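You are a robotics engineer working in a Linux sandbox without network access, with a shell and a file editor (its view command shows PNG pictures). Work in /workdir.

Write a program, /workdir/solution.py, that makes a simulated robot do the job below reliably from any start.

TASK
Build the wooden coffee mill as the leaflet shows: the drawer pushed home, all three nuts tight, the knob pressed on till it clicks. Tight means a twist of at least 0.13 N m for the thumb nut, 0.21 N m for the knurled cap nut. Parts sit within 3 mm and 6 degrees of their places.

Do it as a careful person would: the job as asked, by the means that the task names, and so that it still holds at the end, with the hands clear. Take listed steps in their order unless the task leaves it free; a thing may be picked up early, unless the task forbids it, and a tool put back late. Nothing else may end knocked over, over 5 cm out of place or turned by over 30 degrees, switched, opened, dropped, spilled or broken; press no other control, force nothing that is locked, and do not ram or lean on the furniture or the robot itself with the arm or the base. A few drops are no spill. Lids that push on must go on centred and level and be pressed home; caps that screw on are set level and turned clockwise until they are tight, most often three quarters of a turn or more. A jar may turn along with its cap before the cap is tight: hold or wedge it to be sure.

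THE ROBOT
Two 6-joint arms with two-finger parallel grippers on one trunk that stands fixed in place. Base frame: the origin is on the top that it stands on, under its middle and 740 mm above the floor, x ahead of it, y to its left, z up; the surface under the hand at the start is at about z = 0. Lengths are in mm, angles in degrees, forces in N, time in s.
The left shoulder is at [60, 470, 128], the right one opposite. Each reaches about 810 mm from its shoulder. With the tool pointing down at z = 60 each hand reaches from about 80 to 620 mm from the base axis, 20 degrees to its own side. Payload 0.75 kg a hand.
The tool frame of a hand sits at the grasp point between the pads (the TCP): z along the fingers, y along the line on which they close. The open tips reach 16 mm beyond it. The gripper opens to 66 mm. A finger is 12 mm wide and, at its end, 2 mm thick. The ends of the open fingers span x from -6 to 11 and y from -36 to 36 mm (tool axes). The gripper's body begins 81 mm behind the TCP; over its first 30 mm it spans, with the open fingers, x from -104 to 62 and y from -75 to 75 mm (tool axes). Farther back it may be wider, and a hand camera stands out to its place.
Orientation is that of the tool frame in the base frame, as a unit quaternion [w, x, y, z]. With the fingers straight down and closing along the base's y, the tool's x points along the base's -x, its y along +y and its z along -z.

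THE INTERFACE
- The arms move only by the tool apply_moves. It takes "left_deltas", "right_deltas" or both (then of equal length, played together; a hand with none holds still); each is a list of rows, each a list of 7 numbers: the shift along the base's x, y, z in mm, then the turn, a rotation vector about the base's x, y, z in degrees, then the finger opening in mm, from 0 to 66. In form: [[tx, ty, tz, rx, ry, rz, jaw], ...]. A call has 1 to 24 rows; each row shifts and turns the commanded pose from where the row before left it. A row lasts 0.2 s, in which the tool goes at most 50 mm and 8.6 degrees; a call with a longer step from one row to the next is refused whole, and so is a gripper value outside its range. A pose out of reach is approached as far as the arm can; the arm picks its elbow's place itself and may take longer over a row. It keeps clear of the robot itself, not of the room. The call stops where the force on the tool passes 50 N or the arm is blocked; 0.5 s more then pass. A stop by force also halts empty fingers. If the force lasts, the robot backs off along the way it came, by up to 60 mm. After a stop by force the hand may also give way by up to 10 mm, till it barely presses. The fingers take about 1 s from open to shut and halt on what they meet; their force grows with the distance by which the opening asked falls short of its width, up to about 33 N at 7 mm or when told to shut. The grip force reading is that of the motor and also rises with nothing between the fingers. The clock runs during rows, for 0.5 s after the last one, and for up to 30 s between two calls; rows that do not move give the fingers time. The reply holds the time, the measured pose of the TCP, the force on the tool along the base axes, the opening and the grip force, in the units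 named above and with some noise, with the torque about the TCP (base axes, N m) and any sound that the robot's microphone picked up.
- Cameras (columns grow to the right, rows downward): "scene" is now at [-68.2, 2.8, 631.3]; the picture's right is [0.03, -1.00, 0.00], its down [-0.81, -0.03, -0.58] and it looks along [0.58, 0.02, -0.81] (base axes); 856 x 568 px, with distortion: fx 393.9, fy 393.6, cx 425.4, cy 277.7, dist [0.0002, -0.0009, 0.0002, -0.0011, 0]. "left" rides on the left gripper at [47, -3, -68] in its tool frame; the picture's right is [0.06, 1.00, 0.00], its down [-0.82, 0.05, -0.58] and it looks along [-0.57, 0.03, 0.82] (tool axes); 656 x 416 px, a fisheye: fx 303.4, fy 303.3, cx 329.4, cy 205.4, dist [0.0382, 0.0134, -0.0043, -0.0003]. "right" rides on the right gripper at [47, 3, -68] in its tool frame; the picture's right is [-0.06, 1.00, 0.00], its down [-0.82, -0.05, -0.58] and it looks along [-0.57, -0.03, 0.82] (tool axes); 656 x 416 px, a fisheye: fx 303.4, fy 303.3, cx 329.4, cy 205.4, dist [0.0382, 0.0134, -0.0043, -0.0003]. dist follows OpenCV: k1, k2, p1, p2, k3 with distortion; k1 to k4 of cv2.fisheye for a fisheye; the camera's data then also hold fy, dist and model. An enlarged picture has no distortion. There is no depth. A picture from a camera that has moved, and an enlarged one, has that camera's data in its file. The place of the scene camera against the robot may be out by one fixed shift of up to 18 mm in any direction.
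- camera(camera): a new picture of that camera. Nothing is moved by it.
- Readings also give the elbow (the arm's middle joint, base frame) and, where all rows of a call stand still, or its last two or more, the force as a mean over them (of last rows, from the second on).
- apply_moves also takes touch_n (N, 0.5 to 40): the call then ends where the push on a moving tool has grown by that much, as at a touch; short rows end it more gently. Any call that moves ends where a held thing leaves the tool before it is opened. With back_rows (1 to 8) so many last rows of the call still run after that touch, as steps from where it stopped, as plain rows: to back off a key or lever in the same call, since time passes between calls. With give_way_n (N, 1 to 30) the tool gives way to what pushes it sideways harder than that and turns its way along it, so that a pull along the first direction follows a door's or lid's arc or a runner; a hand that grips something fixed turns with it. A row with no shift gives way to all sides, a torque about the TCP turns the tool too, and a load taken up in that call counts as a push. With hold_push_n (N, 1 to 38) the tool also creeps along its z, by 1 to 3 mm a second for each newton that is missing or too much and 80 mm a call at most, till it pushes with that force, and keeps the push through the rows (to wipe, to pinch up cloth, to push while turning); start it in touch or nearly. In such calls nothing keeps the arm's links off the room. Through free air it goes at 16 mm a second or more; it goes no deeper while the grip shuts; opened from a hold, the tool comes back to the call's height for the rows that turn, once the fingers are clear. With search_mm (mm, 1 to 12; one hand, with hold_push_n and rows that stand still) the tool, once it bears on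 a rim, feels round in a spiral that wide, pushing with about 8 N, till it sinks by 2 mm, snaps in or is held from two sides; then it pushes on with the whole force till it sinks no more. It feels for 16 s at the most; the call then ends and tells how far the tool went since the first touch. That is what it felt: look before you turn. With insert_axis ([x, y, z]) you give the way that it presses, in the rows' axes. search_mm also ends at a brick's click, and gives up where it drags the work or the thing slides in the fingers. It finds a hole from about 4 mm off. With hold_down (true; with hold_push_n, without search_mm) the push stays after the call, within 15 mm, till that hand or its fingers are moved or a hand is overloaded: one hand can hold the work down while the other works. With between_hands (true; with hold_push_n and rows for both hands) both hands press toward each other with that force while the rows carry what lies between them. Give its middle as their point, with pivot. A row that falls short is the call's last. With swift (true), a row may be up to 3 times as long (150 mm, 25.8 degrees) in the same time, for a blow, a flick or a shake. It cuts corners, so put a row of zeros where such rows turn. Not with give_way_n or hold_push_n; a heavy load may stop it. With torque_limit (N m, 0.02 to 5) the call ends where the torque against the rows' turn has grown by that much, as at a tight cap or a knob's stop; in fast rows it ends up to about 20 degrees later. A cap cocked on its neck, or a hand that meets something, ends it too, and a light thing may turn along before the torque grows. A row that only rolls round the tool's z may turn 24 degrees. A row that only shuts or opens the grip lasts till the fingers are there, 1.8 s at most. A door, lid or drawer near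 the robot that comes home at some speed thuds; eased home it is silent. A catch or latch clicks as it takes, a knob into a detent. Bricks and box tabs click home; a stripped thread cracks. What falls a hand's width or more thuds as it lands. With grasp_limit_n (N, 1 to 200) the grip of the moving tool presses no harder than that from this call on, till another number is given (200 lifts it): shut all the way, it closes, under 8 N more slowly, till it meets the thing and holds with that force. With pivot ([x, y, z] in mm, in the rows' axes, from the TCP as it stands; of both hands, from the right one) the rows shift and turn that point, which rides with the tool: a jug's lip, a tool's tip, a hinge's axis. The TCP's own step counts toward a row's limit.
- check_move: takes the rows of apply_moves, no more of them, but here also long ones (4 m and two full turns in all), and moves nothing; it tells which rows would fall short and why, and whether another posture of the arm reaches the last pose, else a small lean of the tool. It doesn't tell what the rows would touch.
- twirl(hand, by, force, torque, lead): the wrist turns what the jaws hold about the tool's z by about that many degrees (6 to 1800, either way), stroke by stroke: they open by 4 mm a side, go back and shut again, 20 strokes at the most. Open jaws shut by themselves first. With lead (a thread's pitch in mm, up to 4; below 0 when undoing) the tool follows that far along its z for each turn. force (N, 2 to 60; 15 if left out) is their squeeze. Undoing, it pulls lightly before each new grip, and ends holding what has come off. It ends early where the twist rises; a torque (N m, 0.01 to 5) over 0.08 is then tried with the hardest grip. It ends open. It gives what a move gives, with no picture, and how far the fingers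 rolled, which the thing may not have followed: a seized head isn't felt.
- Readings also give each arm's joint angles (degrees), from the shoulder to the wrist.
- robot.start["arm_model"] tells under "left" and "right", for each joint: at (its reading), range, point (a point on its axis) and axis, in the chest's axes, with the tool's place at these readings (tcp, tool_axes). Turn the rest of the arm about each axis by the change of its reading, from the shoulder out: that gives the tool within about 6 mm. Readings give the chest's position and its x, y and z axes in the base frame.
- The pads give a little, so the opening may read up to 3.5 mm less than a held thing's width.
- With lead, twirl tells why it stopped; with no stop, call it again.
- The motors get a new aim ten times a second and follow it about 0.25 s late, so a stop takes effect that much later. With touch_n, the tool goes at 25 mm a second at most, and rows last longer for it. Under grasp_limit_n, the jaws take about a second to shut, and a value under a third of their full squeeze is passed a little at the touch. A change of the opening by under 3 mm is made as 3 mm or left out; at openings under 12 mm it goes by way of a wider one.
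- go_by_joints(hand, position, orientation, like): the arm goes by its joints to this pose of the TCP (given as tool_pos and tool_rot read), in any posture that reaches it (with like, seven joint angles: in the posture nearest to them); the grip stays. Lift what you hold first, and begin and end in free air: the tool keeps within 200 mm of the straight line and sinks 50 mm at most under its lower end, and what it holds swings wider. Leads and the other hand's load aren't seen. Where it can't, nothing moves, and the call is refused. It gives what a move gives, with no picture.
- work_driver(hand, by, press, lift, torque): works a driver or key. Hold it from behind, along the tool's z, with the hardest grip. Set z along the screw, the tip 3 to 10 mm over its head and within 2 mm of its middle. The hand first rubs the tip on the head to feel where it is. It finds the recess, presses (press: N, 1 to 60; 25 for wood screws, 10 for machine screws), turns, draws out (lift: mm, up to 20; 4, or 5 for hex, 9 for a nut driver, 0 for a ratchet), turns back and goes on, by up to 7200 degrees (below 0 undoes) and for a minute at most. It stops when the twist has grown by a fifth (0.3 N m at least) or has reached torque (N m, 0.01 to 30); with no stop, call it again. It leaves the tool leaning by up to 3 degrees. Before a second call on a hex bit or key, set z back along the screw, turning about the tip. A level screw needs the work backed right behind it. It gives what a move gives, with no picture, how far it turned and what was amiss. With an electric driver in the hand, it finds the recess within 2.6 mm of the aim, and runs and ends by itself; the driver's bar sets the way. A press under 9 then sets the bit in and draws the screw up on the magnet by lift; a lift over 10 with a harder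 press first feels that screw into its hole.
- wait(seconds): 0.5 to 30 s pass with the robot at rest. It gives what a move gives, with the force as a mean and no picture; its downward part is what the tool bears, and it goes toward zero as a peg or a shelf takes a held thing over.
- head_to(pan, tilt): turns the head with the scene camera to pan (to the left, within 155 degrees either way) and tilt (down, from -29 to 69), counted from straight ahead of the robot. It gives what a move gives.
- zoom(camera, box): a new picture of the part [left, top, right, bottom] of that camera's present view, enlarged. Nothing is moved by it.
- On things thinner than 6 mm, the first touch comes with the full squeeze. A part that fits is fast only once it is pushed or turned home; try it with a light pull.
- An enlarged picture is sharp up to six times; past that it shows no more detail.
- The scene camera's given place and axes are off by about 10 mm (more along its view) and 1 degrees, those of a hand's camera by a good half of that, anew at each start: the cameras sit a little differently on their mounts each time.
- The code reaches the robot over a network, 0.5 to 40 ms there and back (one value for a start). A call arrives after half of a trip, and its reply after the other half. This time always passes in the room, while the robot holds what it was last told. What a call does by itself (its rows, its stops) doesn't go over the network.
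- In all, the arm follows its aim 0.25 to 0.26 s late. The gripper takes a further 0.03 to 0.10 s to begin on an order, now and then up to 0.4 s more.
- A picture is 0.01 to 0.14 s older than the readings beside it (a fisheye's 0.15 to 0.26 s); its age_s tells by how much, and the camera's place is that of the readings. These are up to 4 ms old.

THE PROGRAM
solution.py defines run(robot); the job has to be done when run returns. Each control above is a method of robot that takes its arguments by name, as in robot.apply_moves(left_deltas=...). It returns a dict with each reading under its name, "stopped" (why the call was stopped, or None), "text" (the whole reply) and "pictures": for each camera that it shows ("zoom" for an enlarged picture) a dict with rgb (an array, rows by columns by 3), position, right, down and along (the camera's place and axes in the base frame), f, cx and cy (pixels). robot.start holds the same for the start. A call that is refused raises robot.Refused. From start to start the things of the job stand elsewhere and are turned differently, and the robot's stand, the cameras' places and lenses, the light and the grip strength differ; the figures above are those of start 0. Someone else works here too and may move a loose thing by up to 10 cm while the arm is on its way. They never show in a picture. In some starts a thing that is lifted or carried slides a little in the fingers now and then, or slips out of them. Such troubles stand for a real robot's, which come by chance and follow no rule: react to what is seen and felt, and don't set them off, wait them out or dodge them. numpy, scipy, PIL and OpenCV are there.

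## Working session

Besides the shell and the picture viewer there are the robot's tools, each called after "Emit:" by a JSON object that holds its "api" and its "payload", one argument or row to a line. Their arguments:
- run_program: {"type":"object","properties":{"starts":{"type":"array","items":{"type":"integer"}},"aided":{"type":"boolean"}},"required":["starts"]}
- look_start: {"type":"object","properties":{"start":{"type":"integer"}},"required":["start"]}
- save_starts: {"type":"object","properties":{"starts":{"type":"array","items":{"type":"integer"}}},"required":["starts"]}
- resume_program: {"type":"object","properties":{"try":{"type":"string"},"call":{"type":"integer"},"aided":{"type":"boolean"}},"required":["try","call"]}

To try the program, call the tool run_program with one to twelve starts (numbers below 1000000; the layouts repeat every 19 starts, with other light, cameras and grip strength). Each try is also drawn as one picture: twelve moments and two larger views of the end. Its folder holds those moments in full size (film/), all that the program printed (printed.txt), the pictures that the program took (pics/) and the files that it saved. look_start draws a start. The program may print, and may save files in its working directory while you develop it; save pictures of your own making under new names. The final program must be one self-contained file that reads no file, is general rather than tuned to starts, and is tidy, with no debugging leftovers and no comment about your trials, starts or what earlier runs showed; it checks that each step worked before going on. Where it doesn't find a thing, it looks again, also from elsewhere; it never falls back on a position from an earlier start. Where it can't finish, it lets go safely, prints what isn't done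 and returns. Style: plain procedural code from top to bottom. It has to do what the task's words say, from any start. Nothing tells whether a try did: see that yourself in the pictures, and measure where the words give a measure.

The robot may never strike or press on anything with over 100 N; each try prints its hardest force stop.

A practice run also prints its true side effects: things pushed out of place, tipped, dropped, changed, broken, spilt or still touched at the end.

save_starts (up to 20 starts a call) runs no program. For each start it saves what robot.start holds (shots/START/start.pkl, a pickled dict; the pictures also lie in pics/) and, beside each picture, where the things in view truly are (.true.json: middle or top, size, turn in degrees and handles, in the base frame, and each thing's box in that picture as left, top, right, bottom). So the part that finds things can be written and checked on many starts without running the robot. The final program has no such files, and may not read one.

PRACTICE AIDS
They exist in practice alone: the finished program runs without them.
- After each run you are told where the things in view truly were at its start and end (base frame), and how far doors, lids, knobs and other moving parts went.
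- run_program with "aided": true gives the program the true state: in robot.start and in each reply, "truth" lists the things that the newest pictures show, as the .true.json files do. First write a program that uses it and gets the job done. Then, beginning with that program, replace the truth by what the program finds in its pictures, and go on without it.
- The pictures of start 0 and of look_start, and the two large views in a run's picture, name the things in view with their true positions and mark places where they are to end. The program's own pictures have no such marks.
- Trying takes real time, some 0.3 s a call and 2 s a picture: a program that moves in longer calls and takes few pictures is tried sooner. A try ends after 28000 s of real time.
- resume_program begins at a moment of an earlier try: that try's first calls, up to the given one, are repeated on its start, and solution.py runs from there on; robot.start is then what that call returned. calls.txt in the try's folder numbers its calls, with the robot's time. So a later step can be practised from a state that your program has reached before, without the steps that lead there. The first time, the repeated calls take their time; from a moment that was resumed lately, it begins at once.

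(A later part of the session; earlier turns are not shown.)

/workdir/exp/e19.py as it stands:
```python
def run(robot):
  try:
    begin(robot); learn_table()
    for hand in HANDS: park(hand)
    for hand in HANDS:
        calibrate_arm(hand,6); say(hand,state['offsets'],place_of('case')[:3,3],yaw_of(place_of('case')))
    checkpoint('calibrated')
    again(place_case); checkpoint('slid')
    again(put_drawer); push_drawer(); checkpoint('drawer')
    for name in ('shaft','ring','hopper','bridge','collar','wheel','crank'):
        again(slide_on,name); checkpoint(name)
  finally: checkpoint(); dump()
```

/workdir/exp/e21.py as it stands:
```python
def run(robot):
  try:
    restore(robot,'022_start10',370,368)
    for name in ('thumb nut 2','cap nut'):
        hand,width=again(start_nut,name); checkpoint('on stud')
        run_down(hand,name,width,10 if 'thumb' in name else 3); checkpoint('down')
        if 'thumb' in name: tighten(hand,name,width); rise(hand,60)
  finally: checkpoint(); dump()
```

```bash
cd /workdir && wc -l src/*.py exp/debug.py exp/e19.py exp/e21.py && cat build.sh && cat src/a_head.py src/b_shapes.py src/c_parts.py
```

```text
   76 src/a_head.py
  183 src/b_shapes.py
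   96 src/c_parts.py
  145 src/d_fit.py
  161 src/e_arm.py
  154 src/f_move.py
  135 src/g_look.py
  110 src/h_plan.py
   92 src/h_spots.py
   94 src/i_pick.py
  225 src/j_seat.py
   72 src/k_nuts.py
   18 src/l_place.py
   79 exp/debug.py
   12 exp/e19.py
    8 exp/e21.py
 1660 total
#!/bin/bash
# build.sh [extra files] : library + experiment -> solution.py
cd /workdir
python3 - "$@" <<'P'
import sys,glob
fs=[f for f in sorted(glob.glob('src/*.py'))]
open('solution.py','w').write('\n\n\n'.join(open(f).read().strip('\n') for f in fs+sys.argv[1:])+'\n')
P
python3 -c "import ast;ast.parse(open('/workdir/solution.py').read())" && wc -l solution.py
import cv2
import numpy as np
from scipy import ndimage, optimize
from scipy.spatial.transform import Rotation

X, Y, Z = np.eye(3)


# ---------------------------------------------------------------- poses (4 x 4 matrices; mm and degrees)

def unit(v):
    v = np.asarray(v, float)
    return v / (np.linalg.norm(v, axis=-1, keepdims=True) + 1e-12)


def pose(place=(0, 0, 0), turn=(0, 0, 0)):
    T = np.eye(4)
    T[:3, :3] = Rotation.from_rotvec(np.array(turn, float), degrees=True).as_matrix()
    T[:3, 3] = place
    return T


def flat(x, y, z, yaw=0.0):
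    return pose((x, y, z), (0, 0, yaw))


def inv(T):
    return np.linalg.inv(T)


def carry(T, points):
    points = np.asarray(points, float)
    return points @ T[..., :3, :3].swapaxes(-1, -2) + (T[..., None, :3, 3] if T.ndim > 2 else T[:3, 3])


def nudge(T, step):
    """T shifted by step[:3] and turned about its own origin by the rotation vector step[3:]."""
    out = pose(turn=step[3:]) @ T
    out[:3, 3] = T[:3, 3] + step[:3]
    return out


def gap(A, B):
    """The step that nudges A onto B."""
    turn = Rotation.from_matrix(B[:3, :3] @ A[:3, :3].T).as_rotvec(degrees=True)
    return np.r_[B[:3, 3] - A[:3, 3], turn]


def lifted(T, height):
    return pose((0, 0, height)) @ T


def yaw_of(T):
    return np.degrees(np.arctan2(T[1, 0] - T[0, 1], T[0, 0] + T[1, 1]))


def tilt_of(T):
    return np.degrees(np.arccos(np.clip(T[2, 2], -1, 1)))


def wrap(angle, period=360.0):
    return (angle + period / 2) % period - period / 2


def heading(angle):
    a = np.radians(angle)
    return np.stack([np.cos(a), np.sin(a), 0 * a], -1)


def bearing(v):
    return np.degrees(np.arctan2(v[1], v[0]))


def size(v):
    return float(np.linalg.norm(v))


# ---------------------------------------------------------------- solids, their edges, and what hides them
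# An edge point is a row of 13 numbers: place, tangent, the normals of the two faces that meet, fillet radius.

SMOOTH = 0.6  # an edge with this fillet or more shows only as an outline


def section(outline, holes=()):
    """A flat shape as a grid of distances from its outline, below zero inside."""
    low = outline.min(0) - 1
    cell = max(0.15, np.ptp(outline, axis=0).max() / 500)
    mask = np.zeros(np.ceil((outline.max(0) + 1 - low) / cell).astype(int)[::-1] + 1, np.uint8)
    for shape, value in [(outline, 1)] + [(hole, 0) for hole in holes]:
        cv2.fillPoly(mask, [np.round((shape - low) / cell * 16).astype(np.int32)], value, shift=4)
    outside, inside = (cv2.distanceTransform(m, cv2.DIST_L2, 5) for m in (1 - mask, mask))
    return (outside - inside + 1) * cell, low, cell


def solid(edges, at, spacing, **shape):
    edges = np.vstack(edges)
    dots = edges[::max(1, round(3 / spacing)), :3]
    return dict(edges=edges, at=at, spacing=spacing, dots=dots, **shape)


def straight_edge(a, b, face1, face2, fillet, spacing):
    n = int(size(b - a) / spacing + 0.63)
    points = a + (np.arange(n)[:, None] + 0.5) / max(n, 1) * (b - a)
    return np.hstack([points, np.tile(np.r_[unit(b - a), face1, face2, fillet], (n, 1))])


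def side_normals(shape):
    """The outward normal of each side of a counter-clockwise shape."""
    sides = unit(np.roll(shape, -1, 0) - shape)
    return np.c_[sides[:, 1], -sides[:, 0]]


def polygon(radii, count, start=0.0, at=(0, 0)):
    """Corners round a point; the radii repeat count times."""
    radii = np.tile(radii, count)
    return heading(start + np.arange(len(radii)) * 360 / len(radii))[:, :2] * radii[:, None] + at


def lathe(corners, at=np.eye(4), spacing=1.0):
    """A turned solid from its corners (radius, height and, if any, fillet), counter-clockwise."""
    corners = np.array([(*corner, 0)[:3] for corner in corners], float)
    profile, normals, edges = corners[:, :2], side_normals(corners[:, :2]), []
    for i, (r, z, fillet) in enumerate(corners):
        if r > 0:
            n = max(10, int(2 * np.pi * r / spacing + 0.63))
            out = heading(np.arange(n) * 360 / n)
            faces = [out * nr + Z * nz for nr, nz in (normals[i - 1], normals[i])]
            edges.append(np.hstack([out * r + Z * z, np.cross(Z, out), *faces, np.full((n, 1), fillet)]))
    radius = profile[:, 0].max()
    return solid(edges, at, spacing, profile=profile, bevel=0.0,
                 section=section(np.where(profile[:, :1] > 0, profile, profile - [1, 0])),
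                 low=np.array([-radius, -radius, profile[:, 1].min()]),
                 high=np.array([radius, radius, profile[:, 1].max()]))


def prism(outline, z0, z1, at=np.eye(4), holes=(), fillet=0.0, bevel=0.0, spacing=1.0):
    """An upright solid on a counter-clockwise outline; a bevel cuts its upper and lower edges."""
    outline, holes, edges = np.array(outline, float), [np.array(hole, float)[::-1] for hole in holes], []
    for shape in [outline] + holes:
        normals = np.pad(side_normals(shape), ((0, 0), (0, 1)))
        before = np.roll(normals, 1, 0)
        bend = (normals * before).sum(1, keepdims=True)
        full = np.pad(shape, ((0, 0), (0, 1)))
        cut = full - bevel * (normals + before) / (1 + bend)
        for i, normal in enumerate(normals):
            j = (i + 1) % len(shape)
            for z, up in ((z0, -Z), (z1, Z)):
                slope = unit(normal + up) if bevel else normal
                edges.append(straight_edge(cut[i] + z * Z, cut[j] + z * Z, slope, up, fillet, spacing))
                if bevel:
                    level = z * Z - bevel * up
                    edges.append(straight_edge(full[i] + level, full[j] + level, normal, slope, 0, spacing))
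            edges.append(straight_edge(full[i] + (z0 + bevel) * Z, full[i] + (z1 - bevel) * Z, before[i], normal,
                                       fillet if bend[i] < 0.3 else SMOOTH, spacing))
    return solid(edges, at, spacing, section=section(outline, holes), bevel=bevel,
                 low=np.r_[outline.min(0), z0], high=np.r_[outline.max(0), z1])


def rectangle(x0, x1, y0, y1):
    return [(x0, y0), (x1, y0), (x1, y1), (x0, y1)]


def box(x0, x1, y0, y1, z0, z1, **options):
    return prism(rectangle(x0, x1, y0, y1), z0, z1, **options)


def placed(solids, T):
    return [dict(body, at=T @ body['at']) for body in solids]


def distance(body, points):
    """How far points, given in a solid's own frame, are from it; below zero inside."""
    field, low, cell = body['section']
    turned = 'profile' in body
    plane = np.stack([np.hypot(points[..., 0], points[..., 1]), points[..., 2]], -1) if turned else points[..., :2]
    grid = (plane - low) / cell
    near = np.clip(np.round(grid), 0, np.array(field.shape[::-1]) - 1)
    flat_way = field[near[..., 1].astype(int), near[..., 0].astype(int)]
    flat_way = np.where(flat_way > 0, np.hypot(flat_way, np.linalg.norm(grid - near, axis=-1) * cell), flat_way)
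    if turned:
        return flat_way
    up = np.maximum(body['low'][2] - points[..., 2], points[..., 2] - body['high'][2])
    return np.where((flat_way > 0) & (up > 0), np.hypot(flat_way, up), np.maximum(flat_way, up))


def clearance(solids, poses, others, enough=25.0):
    """For each pose of the solids, how far they stay from the others, up to what is enough."""
    room = np.full(len(poses), enough)
    middles = np.array([carry(other['at'], (other['low'] + other['high']) / 2) for other in others])
    radii = np.array([size(other['high'] - other['low']) / 2 for other in others])
    for body in solids:
        at, radius = poses @ body['at'], size(body['high'] - body['low']) / 2
        middle = carry(at, [(body['low'] + body['high']) / 2])
        close = np.linalg.norm(middle - middles, axis=-1) < radius + radii + enough
        for k in np.flatnonzero(close.any(0)):
            other, which = others[k], np.flatnonzero(close[:, k] & (room > -3))
            which = which[distance(other, carry(inv(other['at']), middle[which, 0])) < radius + room[which]]
            if len(which):
                between = inv(other['at']) @ at[which]
                room[which] = np.minimum.reduce([room[which], distance(other, carry(between, body['dots'])).min(1),
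                                                 distance(body, carry(inv(between), other['dots'])).min(1)])
    return room


def all_dots(solids):
    return np.vstack([carry(body['at'], body['dots']) for body in solids])


def flanks(body, eye):
    """The lines along which a turned solid curves out of sight."""
    lines = []
    profile = body['profile']
    for (r0, z0), (r1, z1) in zip(profile, np.roll(profile, -1, 0)):
        if z1 - z0 > 0.01 and r0 + r1 > 0:
            c = (r0 + (r1 - r0) / (z1 - z0) * (eye[2] - z0)) / (size(eye[:2]) + 1e-9)
            if abs(c) < 0.99:
                for side in (-1, 1):
                    out = heading(bearing(eye) + side * np.degrees(np.arccos(c)))
                    lines.append(straight_edge(out * r0 + Z * z0, out * r1 + Z * z1, unit(eye), -unit(eye), 0,
                                               body['spacing']))
    return lines


def edge_points(solids, eye):
    """For each edge point: its corner, where it shows on its fillet, its tangent, and whether it can show."""
    out = []
    for body in solids:
        at = body['at']
        own_eye = carry(inv(at), eye)
        rows = np.vstack([body['edges']] + (flanks(body, own_eye) if 'profile' in body and 'plain' not in body else []))
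        corner, tangent, face1, face2, fillet = np.split(rows, [3, 6, 9, 12], 1)
        sight = own_eye - corner
        front1, front2 = (face1 * sight).sum(1) > 0, (face2 * sight).sum(1) > 0
        graze = unit(np.cross(tangent, sight))
        graze *= np.sign((graze * (face1 + face2)).sum(1, keepdims=True))
        inset = (face1 + face2) / np.maximum(1 + (face1 * face2).sum(1, keepdims=True), 0.1)
        shown = corner + fillet * (np.where((front1 != front2)[:, None], graze, unit(face1 + face2)) - inset)
        shows = (front1 != front2) | (front1 & (fillet[:, 0] < SMOOTH))
        out.append((carry(at, corner), carry(at, shown), tangent @ at[:3, :3].T, shows))
    return [np.concatenate(column) for column in zip(*out)]


def hidden(solids, points, eye):
    """Which of the points have a solid between them and the eye."""
    out = np.zeros(len(points), bool)
    for body in solids:
        back = inv(body['at'])
        start = carry(back, points)
        way = carry(back, eye) - start
        way[np.abs(way) < 1e-9] = 1e-9
        a, b = (body['low'] + 0.15 - start) / way, (body['high'] - 0.15 - start) / way
        enter, leave = np.maximum(np.minimum(a, b).max(1), 0), np.minimum(np.maximum(a, b).min(1), 1)
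        rays = np.flatnonzero((leave > enter) & ~out)
        if len(rays):
            share = enter[rays, None] + (leave - enter)[rays, None] * np.linspace(0, 1, 28)
            depth = distance(body, start[rays, None] + share[..., None] * way[rays, None])
            out[rays] = depth.min(1) < -0.12 - 0.3 * body['bevel']
    return out

# ---------------------------------------------------------------- the mill's parts, the other things, the hand
# A part's own frame lies on its axis, at its underside, as it sits in the mill. The case's front faces its -y.

def plain(body, bore=0.0):
    """A solid whose edges don't show, but for those of a bore within this radius."""
    return dict(body, edges=body['edges'][np.hypot(*body['edges'][:, :2].T) < bore], plain=True)


POSTS = (-50, 50)
CRANK_ARM = 80.0
CASE_WALLS = [(-60, -56), (-30.6, -56), (-28.8, -53), (-28.8, 40), (28.8, 40), (28.8, -53), (30.6, -56), (60, -56),
              (60, 56), (-60, 56)]
COGS = polygon([18, 18, 15.9, 15.9], 10, -4.5)
SHAPES = {
    'case': [box(-68, 68, -64, 64, 0, 12, spacing=2, fillet=3.5), prism(CASE_WALLS, 12, 50, spacing=2),
             box(-60, 60, -56, 56, 50, 74, spacing=2), box(-63, 63, -59, 59, 74, 80, spacing=2, fillet=2.5),
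             box(-25, 25, -56.3, -56, 56, 68, spacing=2),
             lathe([(4.2, 80), (26.9, 80), (26.9, 96), (24.8, 96), (23.3, 94), (23.3, 88), (5.4, 88), (4.2, 86.8)],
                   spacing=1.5)]
    + [lathe([(0, 80), (5.9, 80), (5.9, 136, 1), (2.9, 136), (2.9, 154.7), (1.6, 156), (0, 156)], flat(x, 0, 0))
       for x in POSTS],
    'drawer': [prism(rectangle(-28, 28, 0, 94), 0, 36.2, holes=[rectangle(-24.3, 24.3, 3.5, 90.3)], fillet=1.2,
                     spacing=1.5),
               plain(box(-27, 27, 1, 93, 0, 4, spacing=3)), box(-29, 29, -8, 0, 0, 40.2, fillet=1.5, spacing=1.5),
               lathe([(0, 8), (5.8, 8), (5.8, 16.7), (9.7, 19, 0.6), (9.7, 30.1, 1.5), (0, 30.1)],
                     pose((0, 0, 20.3), (90, 0, 0)))],
    'shaft': [lathe([(0, 0), (4, 0), (4, 7), (15, 7), (8, 25), (6, 25), (6, 87.6), (5.55, 88.1), (0, 88.1)]),
              prism(polygon([4.68], 6, 30), 86, 100.1, bevel=0.84, spacing=0.7),
              lathe([(0, 100), (2.95, 100), (2.95, 109.6), (1.6, 111), (0, 111)], spacing=0.7)],
    'ring': [lathe([(16, 0), (22.95, 0), (22.95, 18.9), (17.95, 18.9), (12.75, 11.85)])]
    + [box(-4.05, 4.05, a, b, 1, 6.6, fillet=0.5) for a, b in ((22, 26.1), (-26.1, -22))],
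    'hopper': [lathe([(27.45, 0), (30.8, 0), (30.8, 19.4), (38.8, 29.3), (38.8, 49.3, 0.8), (35.6, 49.3), (35.6, 29.4),
                      (27.45, 19.3)], spacing=1.5)],
    'bridge': [lathe([(6.3, 0), (12.95, 0, 0.8), (12.95, 10.1, 0.8), (6.3, 10.1)])]
    + [lathe([(3.5, 0), (9.95, 0, 0.8), (9.95, 10.1, 0.8), (3.5, 10.1)], flat(x, 0, 0)) for x in POSTS]
    + [box(a, b, -6.7, 6.7, 0, 9.7, fillet=0.8) for a, b in ((-44, -9), (9, 44))],
    'thumb nut': [prism(polygon([11.5, 11.18, 10.83, 11.18], 12), 0, 13.1, bevel=0.5, spacing=0.7),
                  plain(lathe([(3.23, 0), (5, 0), (5, 13.1), (3.23, 13.1)], spacing=0.5), 4)],
    'collar': [lathe([(6.4, 1), (7.4, 0), (9.9, 0), (10.4, 0.5), (10.4, 12.5), (9.9, 13), (7.4, 13), (6.4, 12)],
                     spacing=0.7)],
    'wheel': [prism(COGS, 0, 9, holes=[COGS * 0.36], bevel=0.5, spacing=0.7)],
    'crank': [lathe([(6, 0, 1), (10.95, 0, 1), (10.95, 13.2, 1), (6, 13.2, 1)]),
              plain(prism(polygon([7.5], 6, 30), 0, 13.2, holes=[polygon([4.85], 6, 30)], spacing=0.7), 5.2),
              box(10, 78, -5.85, 5.85, 0.5, 8.9, fillet=1.5),
              lathe([(0, 0.3), (9.9, 0.3, 1), (9.9, 9, 1), (3.5, 9), (3.5, 24.2), (2.5, 25.2), (0, 25.2)],
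                    flat(CRANK_ARM, 0, 0), spacing=0.7)],
    'cap nut': [prism(polygon([12.1, 11.78, 11.4, 11.78], 12), 0, 11, bevel=0.5, spacing=0.7),
                lathe([(0, 11), (11.15, 11), (9.15, 15.9, SMOOTH), (3.9, 19.3, SMOOTH), (0, 19.4)], spacing=0.7)],
    'knob': [lathe([(3.8, 17), (3.8, 1), (4.8, 0), (11.8, 0), (12.4, 0.6), (12.4, 18), (14.8, 25.2, 3), (14.8, 32.1),
                    (8.9, 38.2), (0, 38.2), (0, 17)])],
    'block': [lathe([(4.3, 0), (27, 0, 0.6), (27, 16, 0.6), (4.3, 16)], spacing=1.5)],
    'leaflet': [box(-210, 210, 0, 297, -4, 0, at=pose(turn=(63, 0, 0)), spacing=4)],
}

# The straight edges of the finger on the tool's +y side, with its pad at y = 0.
FINGER_EDGES = np.array([
    [(7.65, -0.11, 16.25), (-2.23, -0.11, 15.8)], [(7.65, -0.11, 16.25), (15.09, 4.05, -23.44)],
    [(-2.23, -0.11, 15.8), (-24.7, 6.13, -45.3)], [(7.65, 1.62, 16.25), (15.17, 19.66, -23.44)],
    [(1.24, 1.62, -0.7), (4.9, 3.7, -20.55)], [(1.24, 1.62, -0.7), (-3.49, 3.7, -20.94)]])
TIP = np.array([2.7, 0, 16.0])


def finger_solids(side):
    """One finger as wedges that widen toward its root, with its pad at y = 0."""
    wedges = []
    for near, far, x0, x1 in ((0, 4, -3.5, 8.3), (4, 12, -6.5, 10), (12, 24, -11, 12.5), (24, 42, -18, 16),
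                              (42, 62, -25, 20), (62, 97, -35, 30)):
        back = [min(1.8 + 0.45 * v, 42) for v in (near, far)]
        outline = [(0, 16 - far), (back[1], 16 - far), (back[0], 16 - near), (0, 16 - near)]
        outline = [(side * y, z) for y, z in outline][::side]
        wedges.append(prism(outline, x0, x1, at=pose(turn=120 * unit([1, 1, 1])), spacing=3 + far / 20))
    return wedges


def finger_screen(side):
    """A plate through one finger that hides from the hand's camera what that finger hides."""
    back, far = (a + (b - a) * 80 / (a[2] - b[2]) for a, b in FINGER_EDGES[[3, 2]] * [1, side, 1])
    corners = np.array([(8.3, 0.3 * side, 16.8), back + X, far - X, (-2.9, -0.5 * side, 16.6)])
    at = pose(corners[0])
    normal = unit(np.cross(back - corners[0], far - corners[0]))
    at[:3, :3] = np.array([unit(back - corners[0]), np.cross(normal, unit(back - corners[0])), normal]).T
    return prism(carry(inv(at), corners)[:, :2], -0.4, 0.4, at=at, spacing=10)


FINGERS = {side: finger_solids(side) for side in (-1, 1)}
SCREENS = {side: [finger_screen(side)] for side in (-1, 1)}
PALM = [box(-36, 36, -78, 78, -135, -81, spacing=8), box(-108, -36, -30, 30, -165, -81, spacing=10),
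        box(34, 66, -18, 18, -110, -56, spacing=6), lathe([(0, -245), (48, -245), (48, -135), (0, -135)], spacing=15)]


def pair(fingers, opening):
    return [body for side in (-1, 1) for body in placed(fingers[side], pose((0, side * opening / 2, 0)))]


def hand_solids(opening):
    return pair(FINGERS, opening) + PALM
```

```bash
cd /workdir && cat src/d_fit.py src/e_arm.py src/f_move.py
```

```text
# ---------------------------------------------------------------- pictures, and fitting solids to their edges

def as_view(picture):
    """A picture with its camera. 'at' is the camera's pose: x to the right, y down, z along the view."""
    at = pose(picture['position'])
    at[:3, :3] = Rotation.from_matrix(np.array([picture[k] for k in ('right', 'down', 'along')]).T).as_matrix()
    rgb = np.asarray(picture['rgb'])
    return dict(at=at, rgb=rgb, tone=np.sqrt(rgb.astype(np.float32) + 4), f=picture['f'],
                centre=np.array([picture['cx'], picture['cy']]), layers={}, screens=[],
                fisheye=picture['dist'] if picture.get('model') == 'fisheye' else None)


def project(view, points):
    p = carry(inv(view['at']), points)
    if view['fisheye'] is None:
        return p[..., :2] / np.maximum(p[..., 2:], 1e-3) * view['f'] + view['centre']
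    r = np.hypot(p[..., :1], p[..., 1:2]) + 1e-9
    a = np.minimum(np.arctan2(r, p[..., 2:]), 1.5)
    return p[..., :2] / r * a * np.polyval(list(view['fisheye'])[::-1] + [1], a * a) * view['f'] + view['centre']


def rays_through(view, pixels):
    """The directions in which these pixels look."""
    p = (np.asarray(pixels, float) - view['centre']) / view['f']
    if view['fisheye'] is not None:
        a = r = np.linalg.norm(p, axis=-1, keepdims=True) + 1e-9
        for _ in range(5):
            a = r / np.polyval(list(view['fisheye'])[::-1] + [1], a * a)
        p = p / r * np.tan(np.minimum(a, 1.5))
    return unit(np.concatenate([p, np.ones_like(p[..., :1])], -1)) @ view['at'][:3, :3].T


def in_frame(view, pixels, margin=3):
    height, width = view['rgb'].shape[:2]
    inside = (pixels > margin).all(-1) & (pixels < np.array([width, height]) - 1 - margin).all(-1)
    if view['fisheye'] is not None:
        inside &= np.linalg.norm(pixels - view['centre'], axis=-1) < 335
    return inside


def pixels_per_mm(view, point):
    across = unit(np.cross(point - view['at'][:3, 3], view['at'][:3, 1]))
    return size(project(view, point + across) - project(view, point))


def sample(image, pixels):
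    """The image's values at these places."""
    places = pixels.reshape(-1, 2).astype(np.float32)
    padded = np.zeros((len(places) // 1024 + 1, 1024, 2), np.float32)
    padded.reshape(-1, 2)[:len(places)] = places
    values = cv2.remap(image, padded, None, cv2.INTER_LINEAR, borderMode=cv2.BORDER_REPLICATE)
    return values.reshape(padded.size // 2, -1)[:len(places)].reshape(pixels.shape[:-1] + (-1,))


def edge_layer(view, blur):
    """Per pixel, at this blur: the edge's strength and its doubled direction, and the strength of mere grain."""
    blur = 2 ** (round(2 * np.log2(max(blur, 1.0))) / 2)
    if blur not in view['layers']:
        soft = cv2.GaussianBlur(view['tone'], (0, 0), blur)
        gx, gy = (cv2.Sobel(soft, cv2.CV_32F, dx, 1 - dx, ksize=1) * (blur * 1.25) for dx in (1, 0))
        xx, yy, xy = (gx * gx).mean(2), (gy * gy).mean(2), (gx * gy).mean(2)
        grain = max(0.12, 3.0 * float(np.sqrt(np.percentile((xx + yy)[::3, ::3], 35))))
        view['layers'][blur] = np.dstack([xx + yy, xx - yy, 2 * xy]), grain
    return view['layers'][blur]


def visible_edges(solids, T, view, others=()):
    """Edge points and tangents, in the solids' own frame, that this view shows when they stand at T."""
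    eye = view['at'][:3, 3]
    corners, points, tangents, shows = edge_points(solids, carry(inv(T), eye))
    keep = np.flatnonzero(shows & in_frame(view, project(view, carry(T, points))))
    keep = keep[~hidden(placed(solids, T) + list(others) + view['screens'], carry(T, corners[keep]), eye)]
    return points[keep], tangents[keep]


def edge_pixels(view, T, points, tangents):
    pixels = project(view, carry(T, points))
    along = unit(project(view, carry(T, points + 0.1 * tangents)) - pixels)
    return pixels, np.stack([-along[..., 1], along[..., 0]], -1)


def across(values, normals):
    """From edge_layer's values: the squared strength across the normals less that along the edge."""
    nx, ny = normals[..., 0], normals[..., 1]
    return values[..., 1] * (nx * nx - ny * ny) + values[..., 2] * 2 * nx * ny


def agreement(view, pixels, normals, blur):
    """Near 1 where the picture has an edge of the expected direction, about 0 in clutter or on a blank."""
    layer, grain = edge_layer(view, blur)
    values = sample(layer, pixels)
    return across(values, normals) / (values[..., 0] + 4 * grain ** 2) * in_frame(view, pixels, 0)


def nearest_edges(view, pixels, normals, reach):
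    """How far along each normal the likeliest edge lies, and how much it counts."""
    layer, grain = edge_layer(view, reach / 6)
    steps = np.linspace(-1, 1, 25) * max(reach, 3.0)
    values = sample(layer, pixels[:, None] + steps[:, None] * normals[:, None])
    strength = np.sqrt(np.maximum(across(values, normals[:, None]), 0))
    before, middle, after = strength[:, :-2], strength[:, 1:-1], strength[:, 2:]
    clear = middle ** 2 / (values[:, 1:-1, 0] + grain ** 2)
    merit = ((middle >= before) & (middle > after)) * clear * middle ** 0.3 * np.exp(-2 * (steps[1:-1] / steps[-1]) ** 2)
    pick = np.arange(len(pixels)), merit.argmax(1)
    between = (after[pick] - before[pick]) / (2 * (2 * middle[pick] - before[pick] - after[pick]) + 1e-9)
    weight = (merit[pick] > 0) * clear[pick] ** 2 * middle[pick] / (middle[pick] + 3 * grain)
    return steps[1:-1][pick[1]] + np.clip(between, -1, 1) * (steps[1] - steps[0]), weight


def refine(solids, T, views, spread, others=(), reaches=(2.5, 1.6, 1.0, 0.6, 0.4), guess=None):
    """Moves T until the solids' edges lie on the pictures' edges.

    spread says how far each of the six freedoms may lie from the guess; reaches are the search widths in mm.
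    Returns the pose and the share of edge points that found an edge.
    """
    guess = T if guess is None else guess
    stiff = np.diag(1 / np.array(spread, float) ** 2)
    found, count = 0.0, 0
    for reach in reaches:
        edges = [visible_edges(solids, T, view, others) for view in views]
        for _ in range(3):
            rows, misses, weights, widths = [], [], [], []
            for view, (points, tangents) in zip(views, edges):
                if len(points):
                    scale = pixels_per_mm(view, carry(T, points.mean(0)))
                    pixels, normals = edge_pixels(view, T, points, tangents)
                    miss, weight = nearest_edges(view, pixels, normals, reach * scale)
                    moved = [project(view, carry(nudge(T, 0.01 * step), points)) - pixels for step in np.eye(6)]
                    rows.append((np.array(moved) * normals).sum(2).T / 0.01)
                    misses.append(miss)
                    weights.append(weight)
                    widths.append(np.full(len(miss), max(reach * scale, 3.0) / 3))
            if not rows:
                return T, 0.0
            rows, misses, weights, widths = map(np.concatenate, (rows, misses, weights, widths))
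            step = np.zeros(6)
            for _ in range(4):
                trust = weights / (1 + ((misses - rows @ step) / widths) ** 2) ** 2
                weighted = rows.T * trust / (2 * widths) ** 2
                step = np.linalg.solve(weighted @ rows + stiff, weighted @ misses + stiff @ gap(T, guess))
            T = nudge(T, step)
            found, count = trust.sum(), len(trust)
    return T, found / max(count, 20)

# ---------------------------------------------------------------- the arms
# Joint angles: the arm's bearing, the upper arm's lean, the elbow's bend, forearm roll, wrist bend, wrist roll.

HANDS = ('left', 'right')
LOWEST, HIGHEST = np.array([-170, -60, 26, -100, 14, -168]), np.array([170, 76, 158, 100, 122, 168])
STILL = np.zeros(6)
state = {}


def ask(control, **arguments):
    reply = getattr(state['robot'], control)(**arguments)
    if 'left_tool_pos' in reply:
        state['reading'] = reply
    return reply


def reading(hand, name):
    return state['reading'][f'{hand}_{name}']


def learn_arms(start):
    state.update(shoulder={}, offsets={}, command={}, slack={}, jaw={}, lens={}, mount={}, sightings=[], stand=0)
    for hand in HANDS:
        model = start['arm_model'][hand]
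        shoulder, elbow, wrist, tool = np.array([model['point'][i] for i in (1, 3, 5)] + [model['tcp']])
        state['links'] = size(elbow - shoulder), size(wrist - elbow), size(tool - wrist)
        state['shoulder'][hand] = shoulder + start['chest position']
        state['offsets'][hand] = np.zeros(9)  # of the six joints, and of the shoulder's place
        state['jaw'][hand] = 66.0


def euler(axes, angles):
    angles = np.stack(angles, -1)
    matrices = Rotation.from_euler(axes, angles.reshape(-1, len(axes)), degrees=True).as_matrix()
    return matrices.reshape(angles.shape[:-1] + (3, 3))


def arm_pose(hand, angles, offsets=np.zeros(9)):
    """The tool's pose at these joint readings."""
    q = np.moveaxis(angles + offsets[:6], -1, 0)
    upper, fore = euler('ZY', (q[0], q[1])), euler('ZY', (q[0], q[1] + q[2]))
    T = np.zeros(upper.shape[:-2] + (4, 4)) + np.eye(4)
    T[..., :3, :3] = fore @ euler('ZYZ', q[3:])
    links = sum(length * link[..., :3, 2] for length, link in zip(state['links'], (upper, fore, T)))
    T[..., :3, 3] = state['shoulder'][hand] + offsets[6:] + links
    return T


def arm_angles(hand, T, offsets=np.zeros(9)):
    """The joint readings at which the tool has this pose."""
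    upper, fore, last = state['links']
    x, y, z = np.moveaxis(T[..., :3, 3] - last * T[..., :3, 2] - state['shoulder'][hand] - offsets[6:], -1, 0)
    bend = np.arccos(np.clip((x * x + y * y + z * z - upper ** 2 - fore ** 2) / (2 * upper * fore), -1, 1))
    lean = np.arctan2(np.hypot(x, y), z) - np.arctan2(fore * np.sin(bend), upper + fore * np.cos(bend))
    q = np.degrees([np.arctan2(y, x), lean, bend])
    W = euler('ZY', (q[0], q[1] + q[2])).swapaxes(-1, -2) @ T[..., :3, :3]
    wrist = [np.arctan2(W[..., 1, 2], W[..., 0, 2]), np.arccos(np.clip(W[..., 2, 2], -1, 1)),
             np.arctan2(W[..., 2, 1], -W[..., 2, 0])]
    return np.moveaxis(np.concatenate([q, np.degrees(wrist)]), 0, -1) - offsets[:6]


def angles_now(hand):
    T = pose(reading(hand, 'tool_pos'))
    T[:3, :3] = Rotation.from_quat(np.roll(reading(hand, 'tool_rot'), -1)).as_matrix()
    return arm_angles(hand, T)


def angles_for(hand, T):
    return arm_angles(hand, T, state['offsets'][hand])


def tool_at(hand, angles):
    return arm_pose(hand, angles, state['offsets'][hand])


def tool_now(hand):
    return tool_at(hand, angles_now(hand))


def within_reach(angles):
    return ((angles > LOWEST) & (angles < HIGHEST)).all(-1)


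def pointing(place, yaw=0.0, pitch=0.0):
    """The fingers down, the camera looking toward yaw; pitch swings the fingers that way too."""
    return flat(*place, yaw) @ pose(turn=(0, 180 - pitch, 0))


def stretch(angles):
    """How far the wrist is out from the shoulder."""
    return np.sin(np.radians([angles[1], angles[1] + angles[2]])) @ state['links'][:2]


def sag(angles):
    """How far each joint hangs beyond its command."""
    return np.array([0, max(stretch(angles) - 140, 0) / 310, 0.55, 0, 0, 0])


def friction(angles):
    """How far each joint trails its command."""
    return np.array([0.1, max(stretch(angles) - 40, 150) / 550, 0.45, 0.13, 0.14, 0.1])


def relax(hand):
    """Takes all push out of the arm: it gets a known command under which it stays where it is."""
    angles = angles_now(hand)
    state['slack'][hand] = np.zeros(6)
    state['command'][hand] = T = arm_pose(hand, angles - sag(angles))
    try:
        ask('go_by_joints', hand=hand, position=T[:3, 3].tolist(), like=list(reading(hand, 'joint angles')),
            orientation=np.roll(Rotation.from_matrix(T[:3, :3]).as_quat(), 1).tolist())
    except state['robot'].Refused as e:
        say('REFUSED', e)
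        state['command'][hand] = arm_pose(hand, angles)


def play(hand, rows, **options):
    for first in range(0, len(rows), 24):
        deltas = [[*map(float, row), float(state['jaw'][hand])] for row in rows[first:first + 24]]
        reply = ask('apply_moves', **{hand + '_deltas': deltas}, **options)
        for row in rows[first:first + 24]:
            state['command'][hand] = nudge(state['command'][hand], row)
        if reply['stopped'] or 'out of reach' in reply['text']:
            relax(hand)
            break
    return reply


def command_angles(hand, commands):
    """Takes the command through these joint angles."""
    poses, rows = [state['command'][hand], *arm_pose(hand, np.array(commands))], []
    for A, B in zip(poses, poses[1:]):
        move = gap(A, B)
        parts = int(max(size(move[:3]) / 49, size(move[3:]) / 8.5)) + 1
        rows += [move / parts] * parts
    return play(hand, rows + [STILL])


def follow(hand, way, step=40.0, keep=1.0):
    """Takes the arm from the first of these joint angles through the others, and takes up its slack as it goes.

    keep is the share that stays, from row to row, of what the command is ahead beyond the slack.
    """
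    commands, slack = [], state['slack'][hand]
    ahead = arm_angles(hand, state['command'][hand]) + sag(way[0]) - slack - way[0]
    for a, b in zip(way, way[1:]):
        poses = arm_pose(hand, np.linspace(a, b, 7))
        moves = np.array([gap(A, B) for A, B in zip(poses, poses[1:])])
        longest = max(np.linalg.norm(moves[:, :3], axis=1).max() / step, np.linalg.norm(moves[:, 3:], axis=1).max() / 7.5)
        count = int(6 * longest) + 1
        for angles in np.linspace(a, b, count + 1)[1:]:
            slack, ahead = np.clip(slack + 3 * (b - a) / count, -friction(angles), friction(angles)), keep * ahead
            commands.append(angles - sag(angles) + slack + ahead)
    state['slack'][hand] = slack
    return command_angles(hand, commands)


def roll(hand, angle, step=23.5, **options):
    """Turns the last joint alone; clockwise as seen from behind the hand."""
    count = int(abs(angle) / step) + 1
    return play(hand, [np.r_[0, 0, 0, state['command'][hand][:3, 2] * angle / count]] * count + [STILL], **options)
# ---------------------------------------------------------------- where things are, and moving among them
# things[name] has its kind and one of: at (on the table), seat (in the case's frame), held (hand, pose in the tool's).

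things = {}
TABLE = [box(-1000, 1000, -1000, 1000, -200, 0, spacing=500)]
ROBOT = [body for y in (-470, 470) for body in (
    prism(polygon([108], 8, 22.5), 0, 24, flat(60, y, 0), spacing=6), box(-140, 0, y - 50, y + 50, 0, 75, spacing=8),
    lathe([(0, 0), (64, 0), (64, 165), (0, 165)], flat(60, y, 0), spacing=8))]
ROBOT += [lathe([(0, 0), (54, 0), (54, 8), (49, 8), (49, 50), (42, 75), (0, 75)], spacing=6),
          lathe([(0, 0), (25, 0), (25, 620), (0, 620)], pose((0, 0, 40), (0, -19, 0)), spacing=8)]


class Failed(Exception):
    """A step could not be done."""


def place_of(name):
    thing = things[name]
    if 'seat' in thing:
        return things['case']['at'] @ thing['seat']
    if 'held' in thing:
        return tool_now(thing['held'][0]) @ thing['held'][1]
    return thing.get('at')


def note_place(name, **where):
    things[name] = dict(kind=things[name]['kind'], **where)


def shape_of(name):
    return SHAPES[things[name]['kind']]


def solids_around(*but):
    """Everything that stands on the table or sits in the mill."""
    return [body for name, thing in things.items() if name not in but and ('at' in thing or 'seat' in thing)
            for body in placed(shape_of(name), place_of(name))]


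def held_by(hand):
    return next((name for name, thing in things.items() if thing.get('held', [None])[0] == hand), None)


def opening_of(hand):
    return max(reading(hand, 'finger_gap'), state['jaw'][hand])


def other(hand):
    return HANDS[1 - HANDS.index(hand)]


def obstacles(hand, *but):
    return solids_around(*but) + ROBOT + placed(hand_solids(opening_of(other(hand))), tool_now(other(hand)))


def raised(hand, angles, height):
    """The same pose at least this high, drawn in toward the shoulder as far as that needs."""
    T = tool_at(hand, angles)
    T[2, 3] = max(T[2, 3], height)
    inward = unit((state['shoulder'][hand] - T[:3, 3]) * [1, 1, 0])
    while angles_for(hand, T)[2] < min(angles[2], 35) - 1:
        T[:3, 3] += 5 * inward
    return np.clip(angles_for(hand, T), np.minimum(LOWEST, angles), np.maximum(HIGHEST, angles))


def route(hand, goal):
    """Joint angles from here to the goal: the lowest way up, across and down that keeps clear of everything."""
    start, name = angles_now(hand), held_by(hand)
    moving = hand_solids(opening_of(hand)) + (placed(shape_of(name), things[name]['held'][1]) if name else [])
    others, ways = obstacles(hand) + TABLE, []
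    heights = sorted(tool_at(hand, angles)[2, 3] for angles in (start, goal))
    for height in [0] + list(np.arange(heights[0] + 20, 400, 30)):
        way = [start, raised(hand, start, height), raised(hand, goal, height), goal]
        samples = np.vstack([np.linspace(a, b, int(np.abs(b - a).max() / 2.5) + 2) for a, b in zip(way, way[1:])])
        poses = tool_at(hand, samples)
        room = clearance(moving, poses, others, 35.0)
        need = 30.0
        for end in (0, -1):
            need = np.minimum(need, room[end] - 2 + 0.2 * np.linalg.norm(poses[:, :3, 3] - poses[end, :3, 3], axis=1))
        ways.append(((room - need).min(), way))
        if ways[-1][0] >= 0:
            break
    return max(ways, key=lambda entry: entry[0])[1]


def travel(hand, T):
    """Takes the tool through free air to about this pose."""
    for _ in range(3):
        way = route(hand, angles_for(hand, T))
        reply = follow(hand, way, 30.0 if held_by(hand) else 42.0, keep=0.6)
        miss = gap(tool_now(hand), T)
        if not reply['stopped'] and size(miss[:3]) < 25 and size(miss[3:]) < 8:
            return
    raise Failed(f'the {hand} arm does not get through')


def glide(hand, T, step=15.0):
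    """Moves the tool to this pose on a straight line, by so many mm a row."""
    start = tool_now(hand)
    move = gap(start, T)
    count = int(max(size(move[:3]) / step, size(move[3:]) / 5)) + 1
    way = angles_for(hand, np.array([nudge(start, move * k / count) for k in range(count + 1)]))
    return follow(hand, way)


def settle(hand, T, direction=Z, within=0.7, tries=5):
    """Corrects the tool's pose until it lies on the line through T that has this direction."""
    for _ in range(tries):
        miss = gap(tool_now(hand), T)
        along = miss[:3] @ direction
        if size(miss[:3] - along * direction) < within and abs(along) < 2.5 and size(miss[3:]) < 1:
            break
        glide(hand, pose(-np.clip(along, -1.5, 1.5) * direction) @ T, 5.0)


def creep(hand, T, direction, within=1.0, longest=12.0, give=7.0):
    """Closes in on T along the direction in ever shorter steps, and keeps to the line meanwhile.

    The arm is a spring: where it is held up by so many mm, it eases off again. Returns how far it is short.
    """
    def short():
        return (T[:3, 3] - tool_now(hand)[:3, 3]) @ direction

    lag = 0.0
    for _ in range(40):
        before = short()
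        if before < within:
            break
        step = min(longest, max(0.7 * before, min(before, 3.0), lag / 2))
        stopped = glide(hand, pose((step - before) * direction) @ T, max(step / 3, 1.5))['stopped']
        lag = max(0.0, lag + step - before + short())
        if stopped or lag > give and before - short() < 0.3 * step:
            relax(hand)
            break
    return short()


def rise(hand, height, direction=Z):
    """Moves the tool straight away by at least this much."""
    goal = pose((height + 3) * direction) @ tool_now(hand)
    for _ in range(4):
        if (goal[:3, 3] - tool_now(hand)[:3, 3]) @ direction > 6:
            glide(hand, goal, 8.0)


def set_jaw(hand, opening, **options):
    state['jaw'][hand] = float(np.clip(opening, 0, 66))
    return play(hand, [STILL] * 3, **options)


def park(hand):
    T = pointing(state['shoulder'][hand] * [1, 1, 0] + [260, 0, 230], 0, 10)
    if size(gap(tool_now(hand), T)[:3]) > 40:
        travel(hand, T)
```

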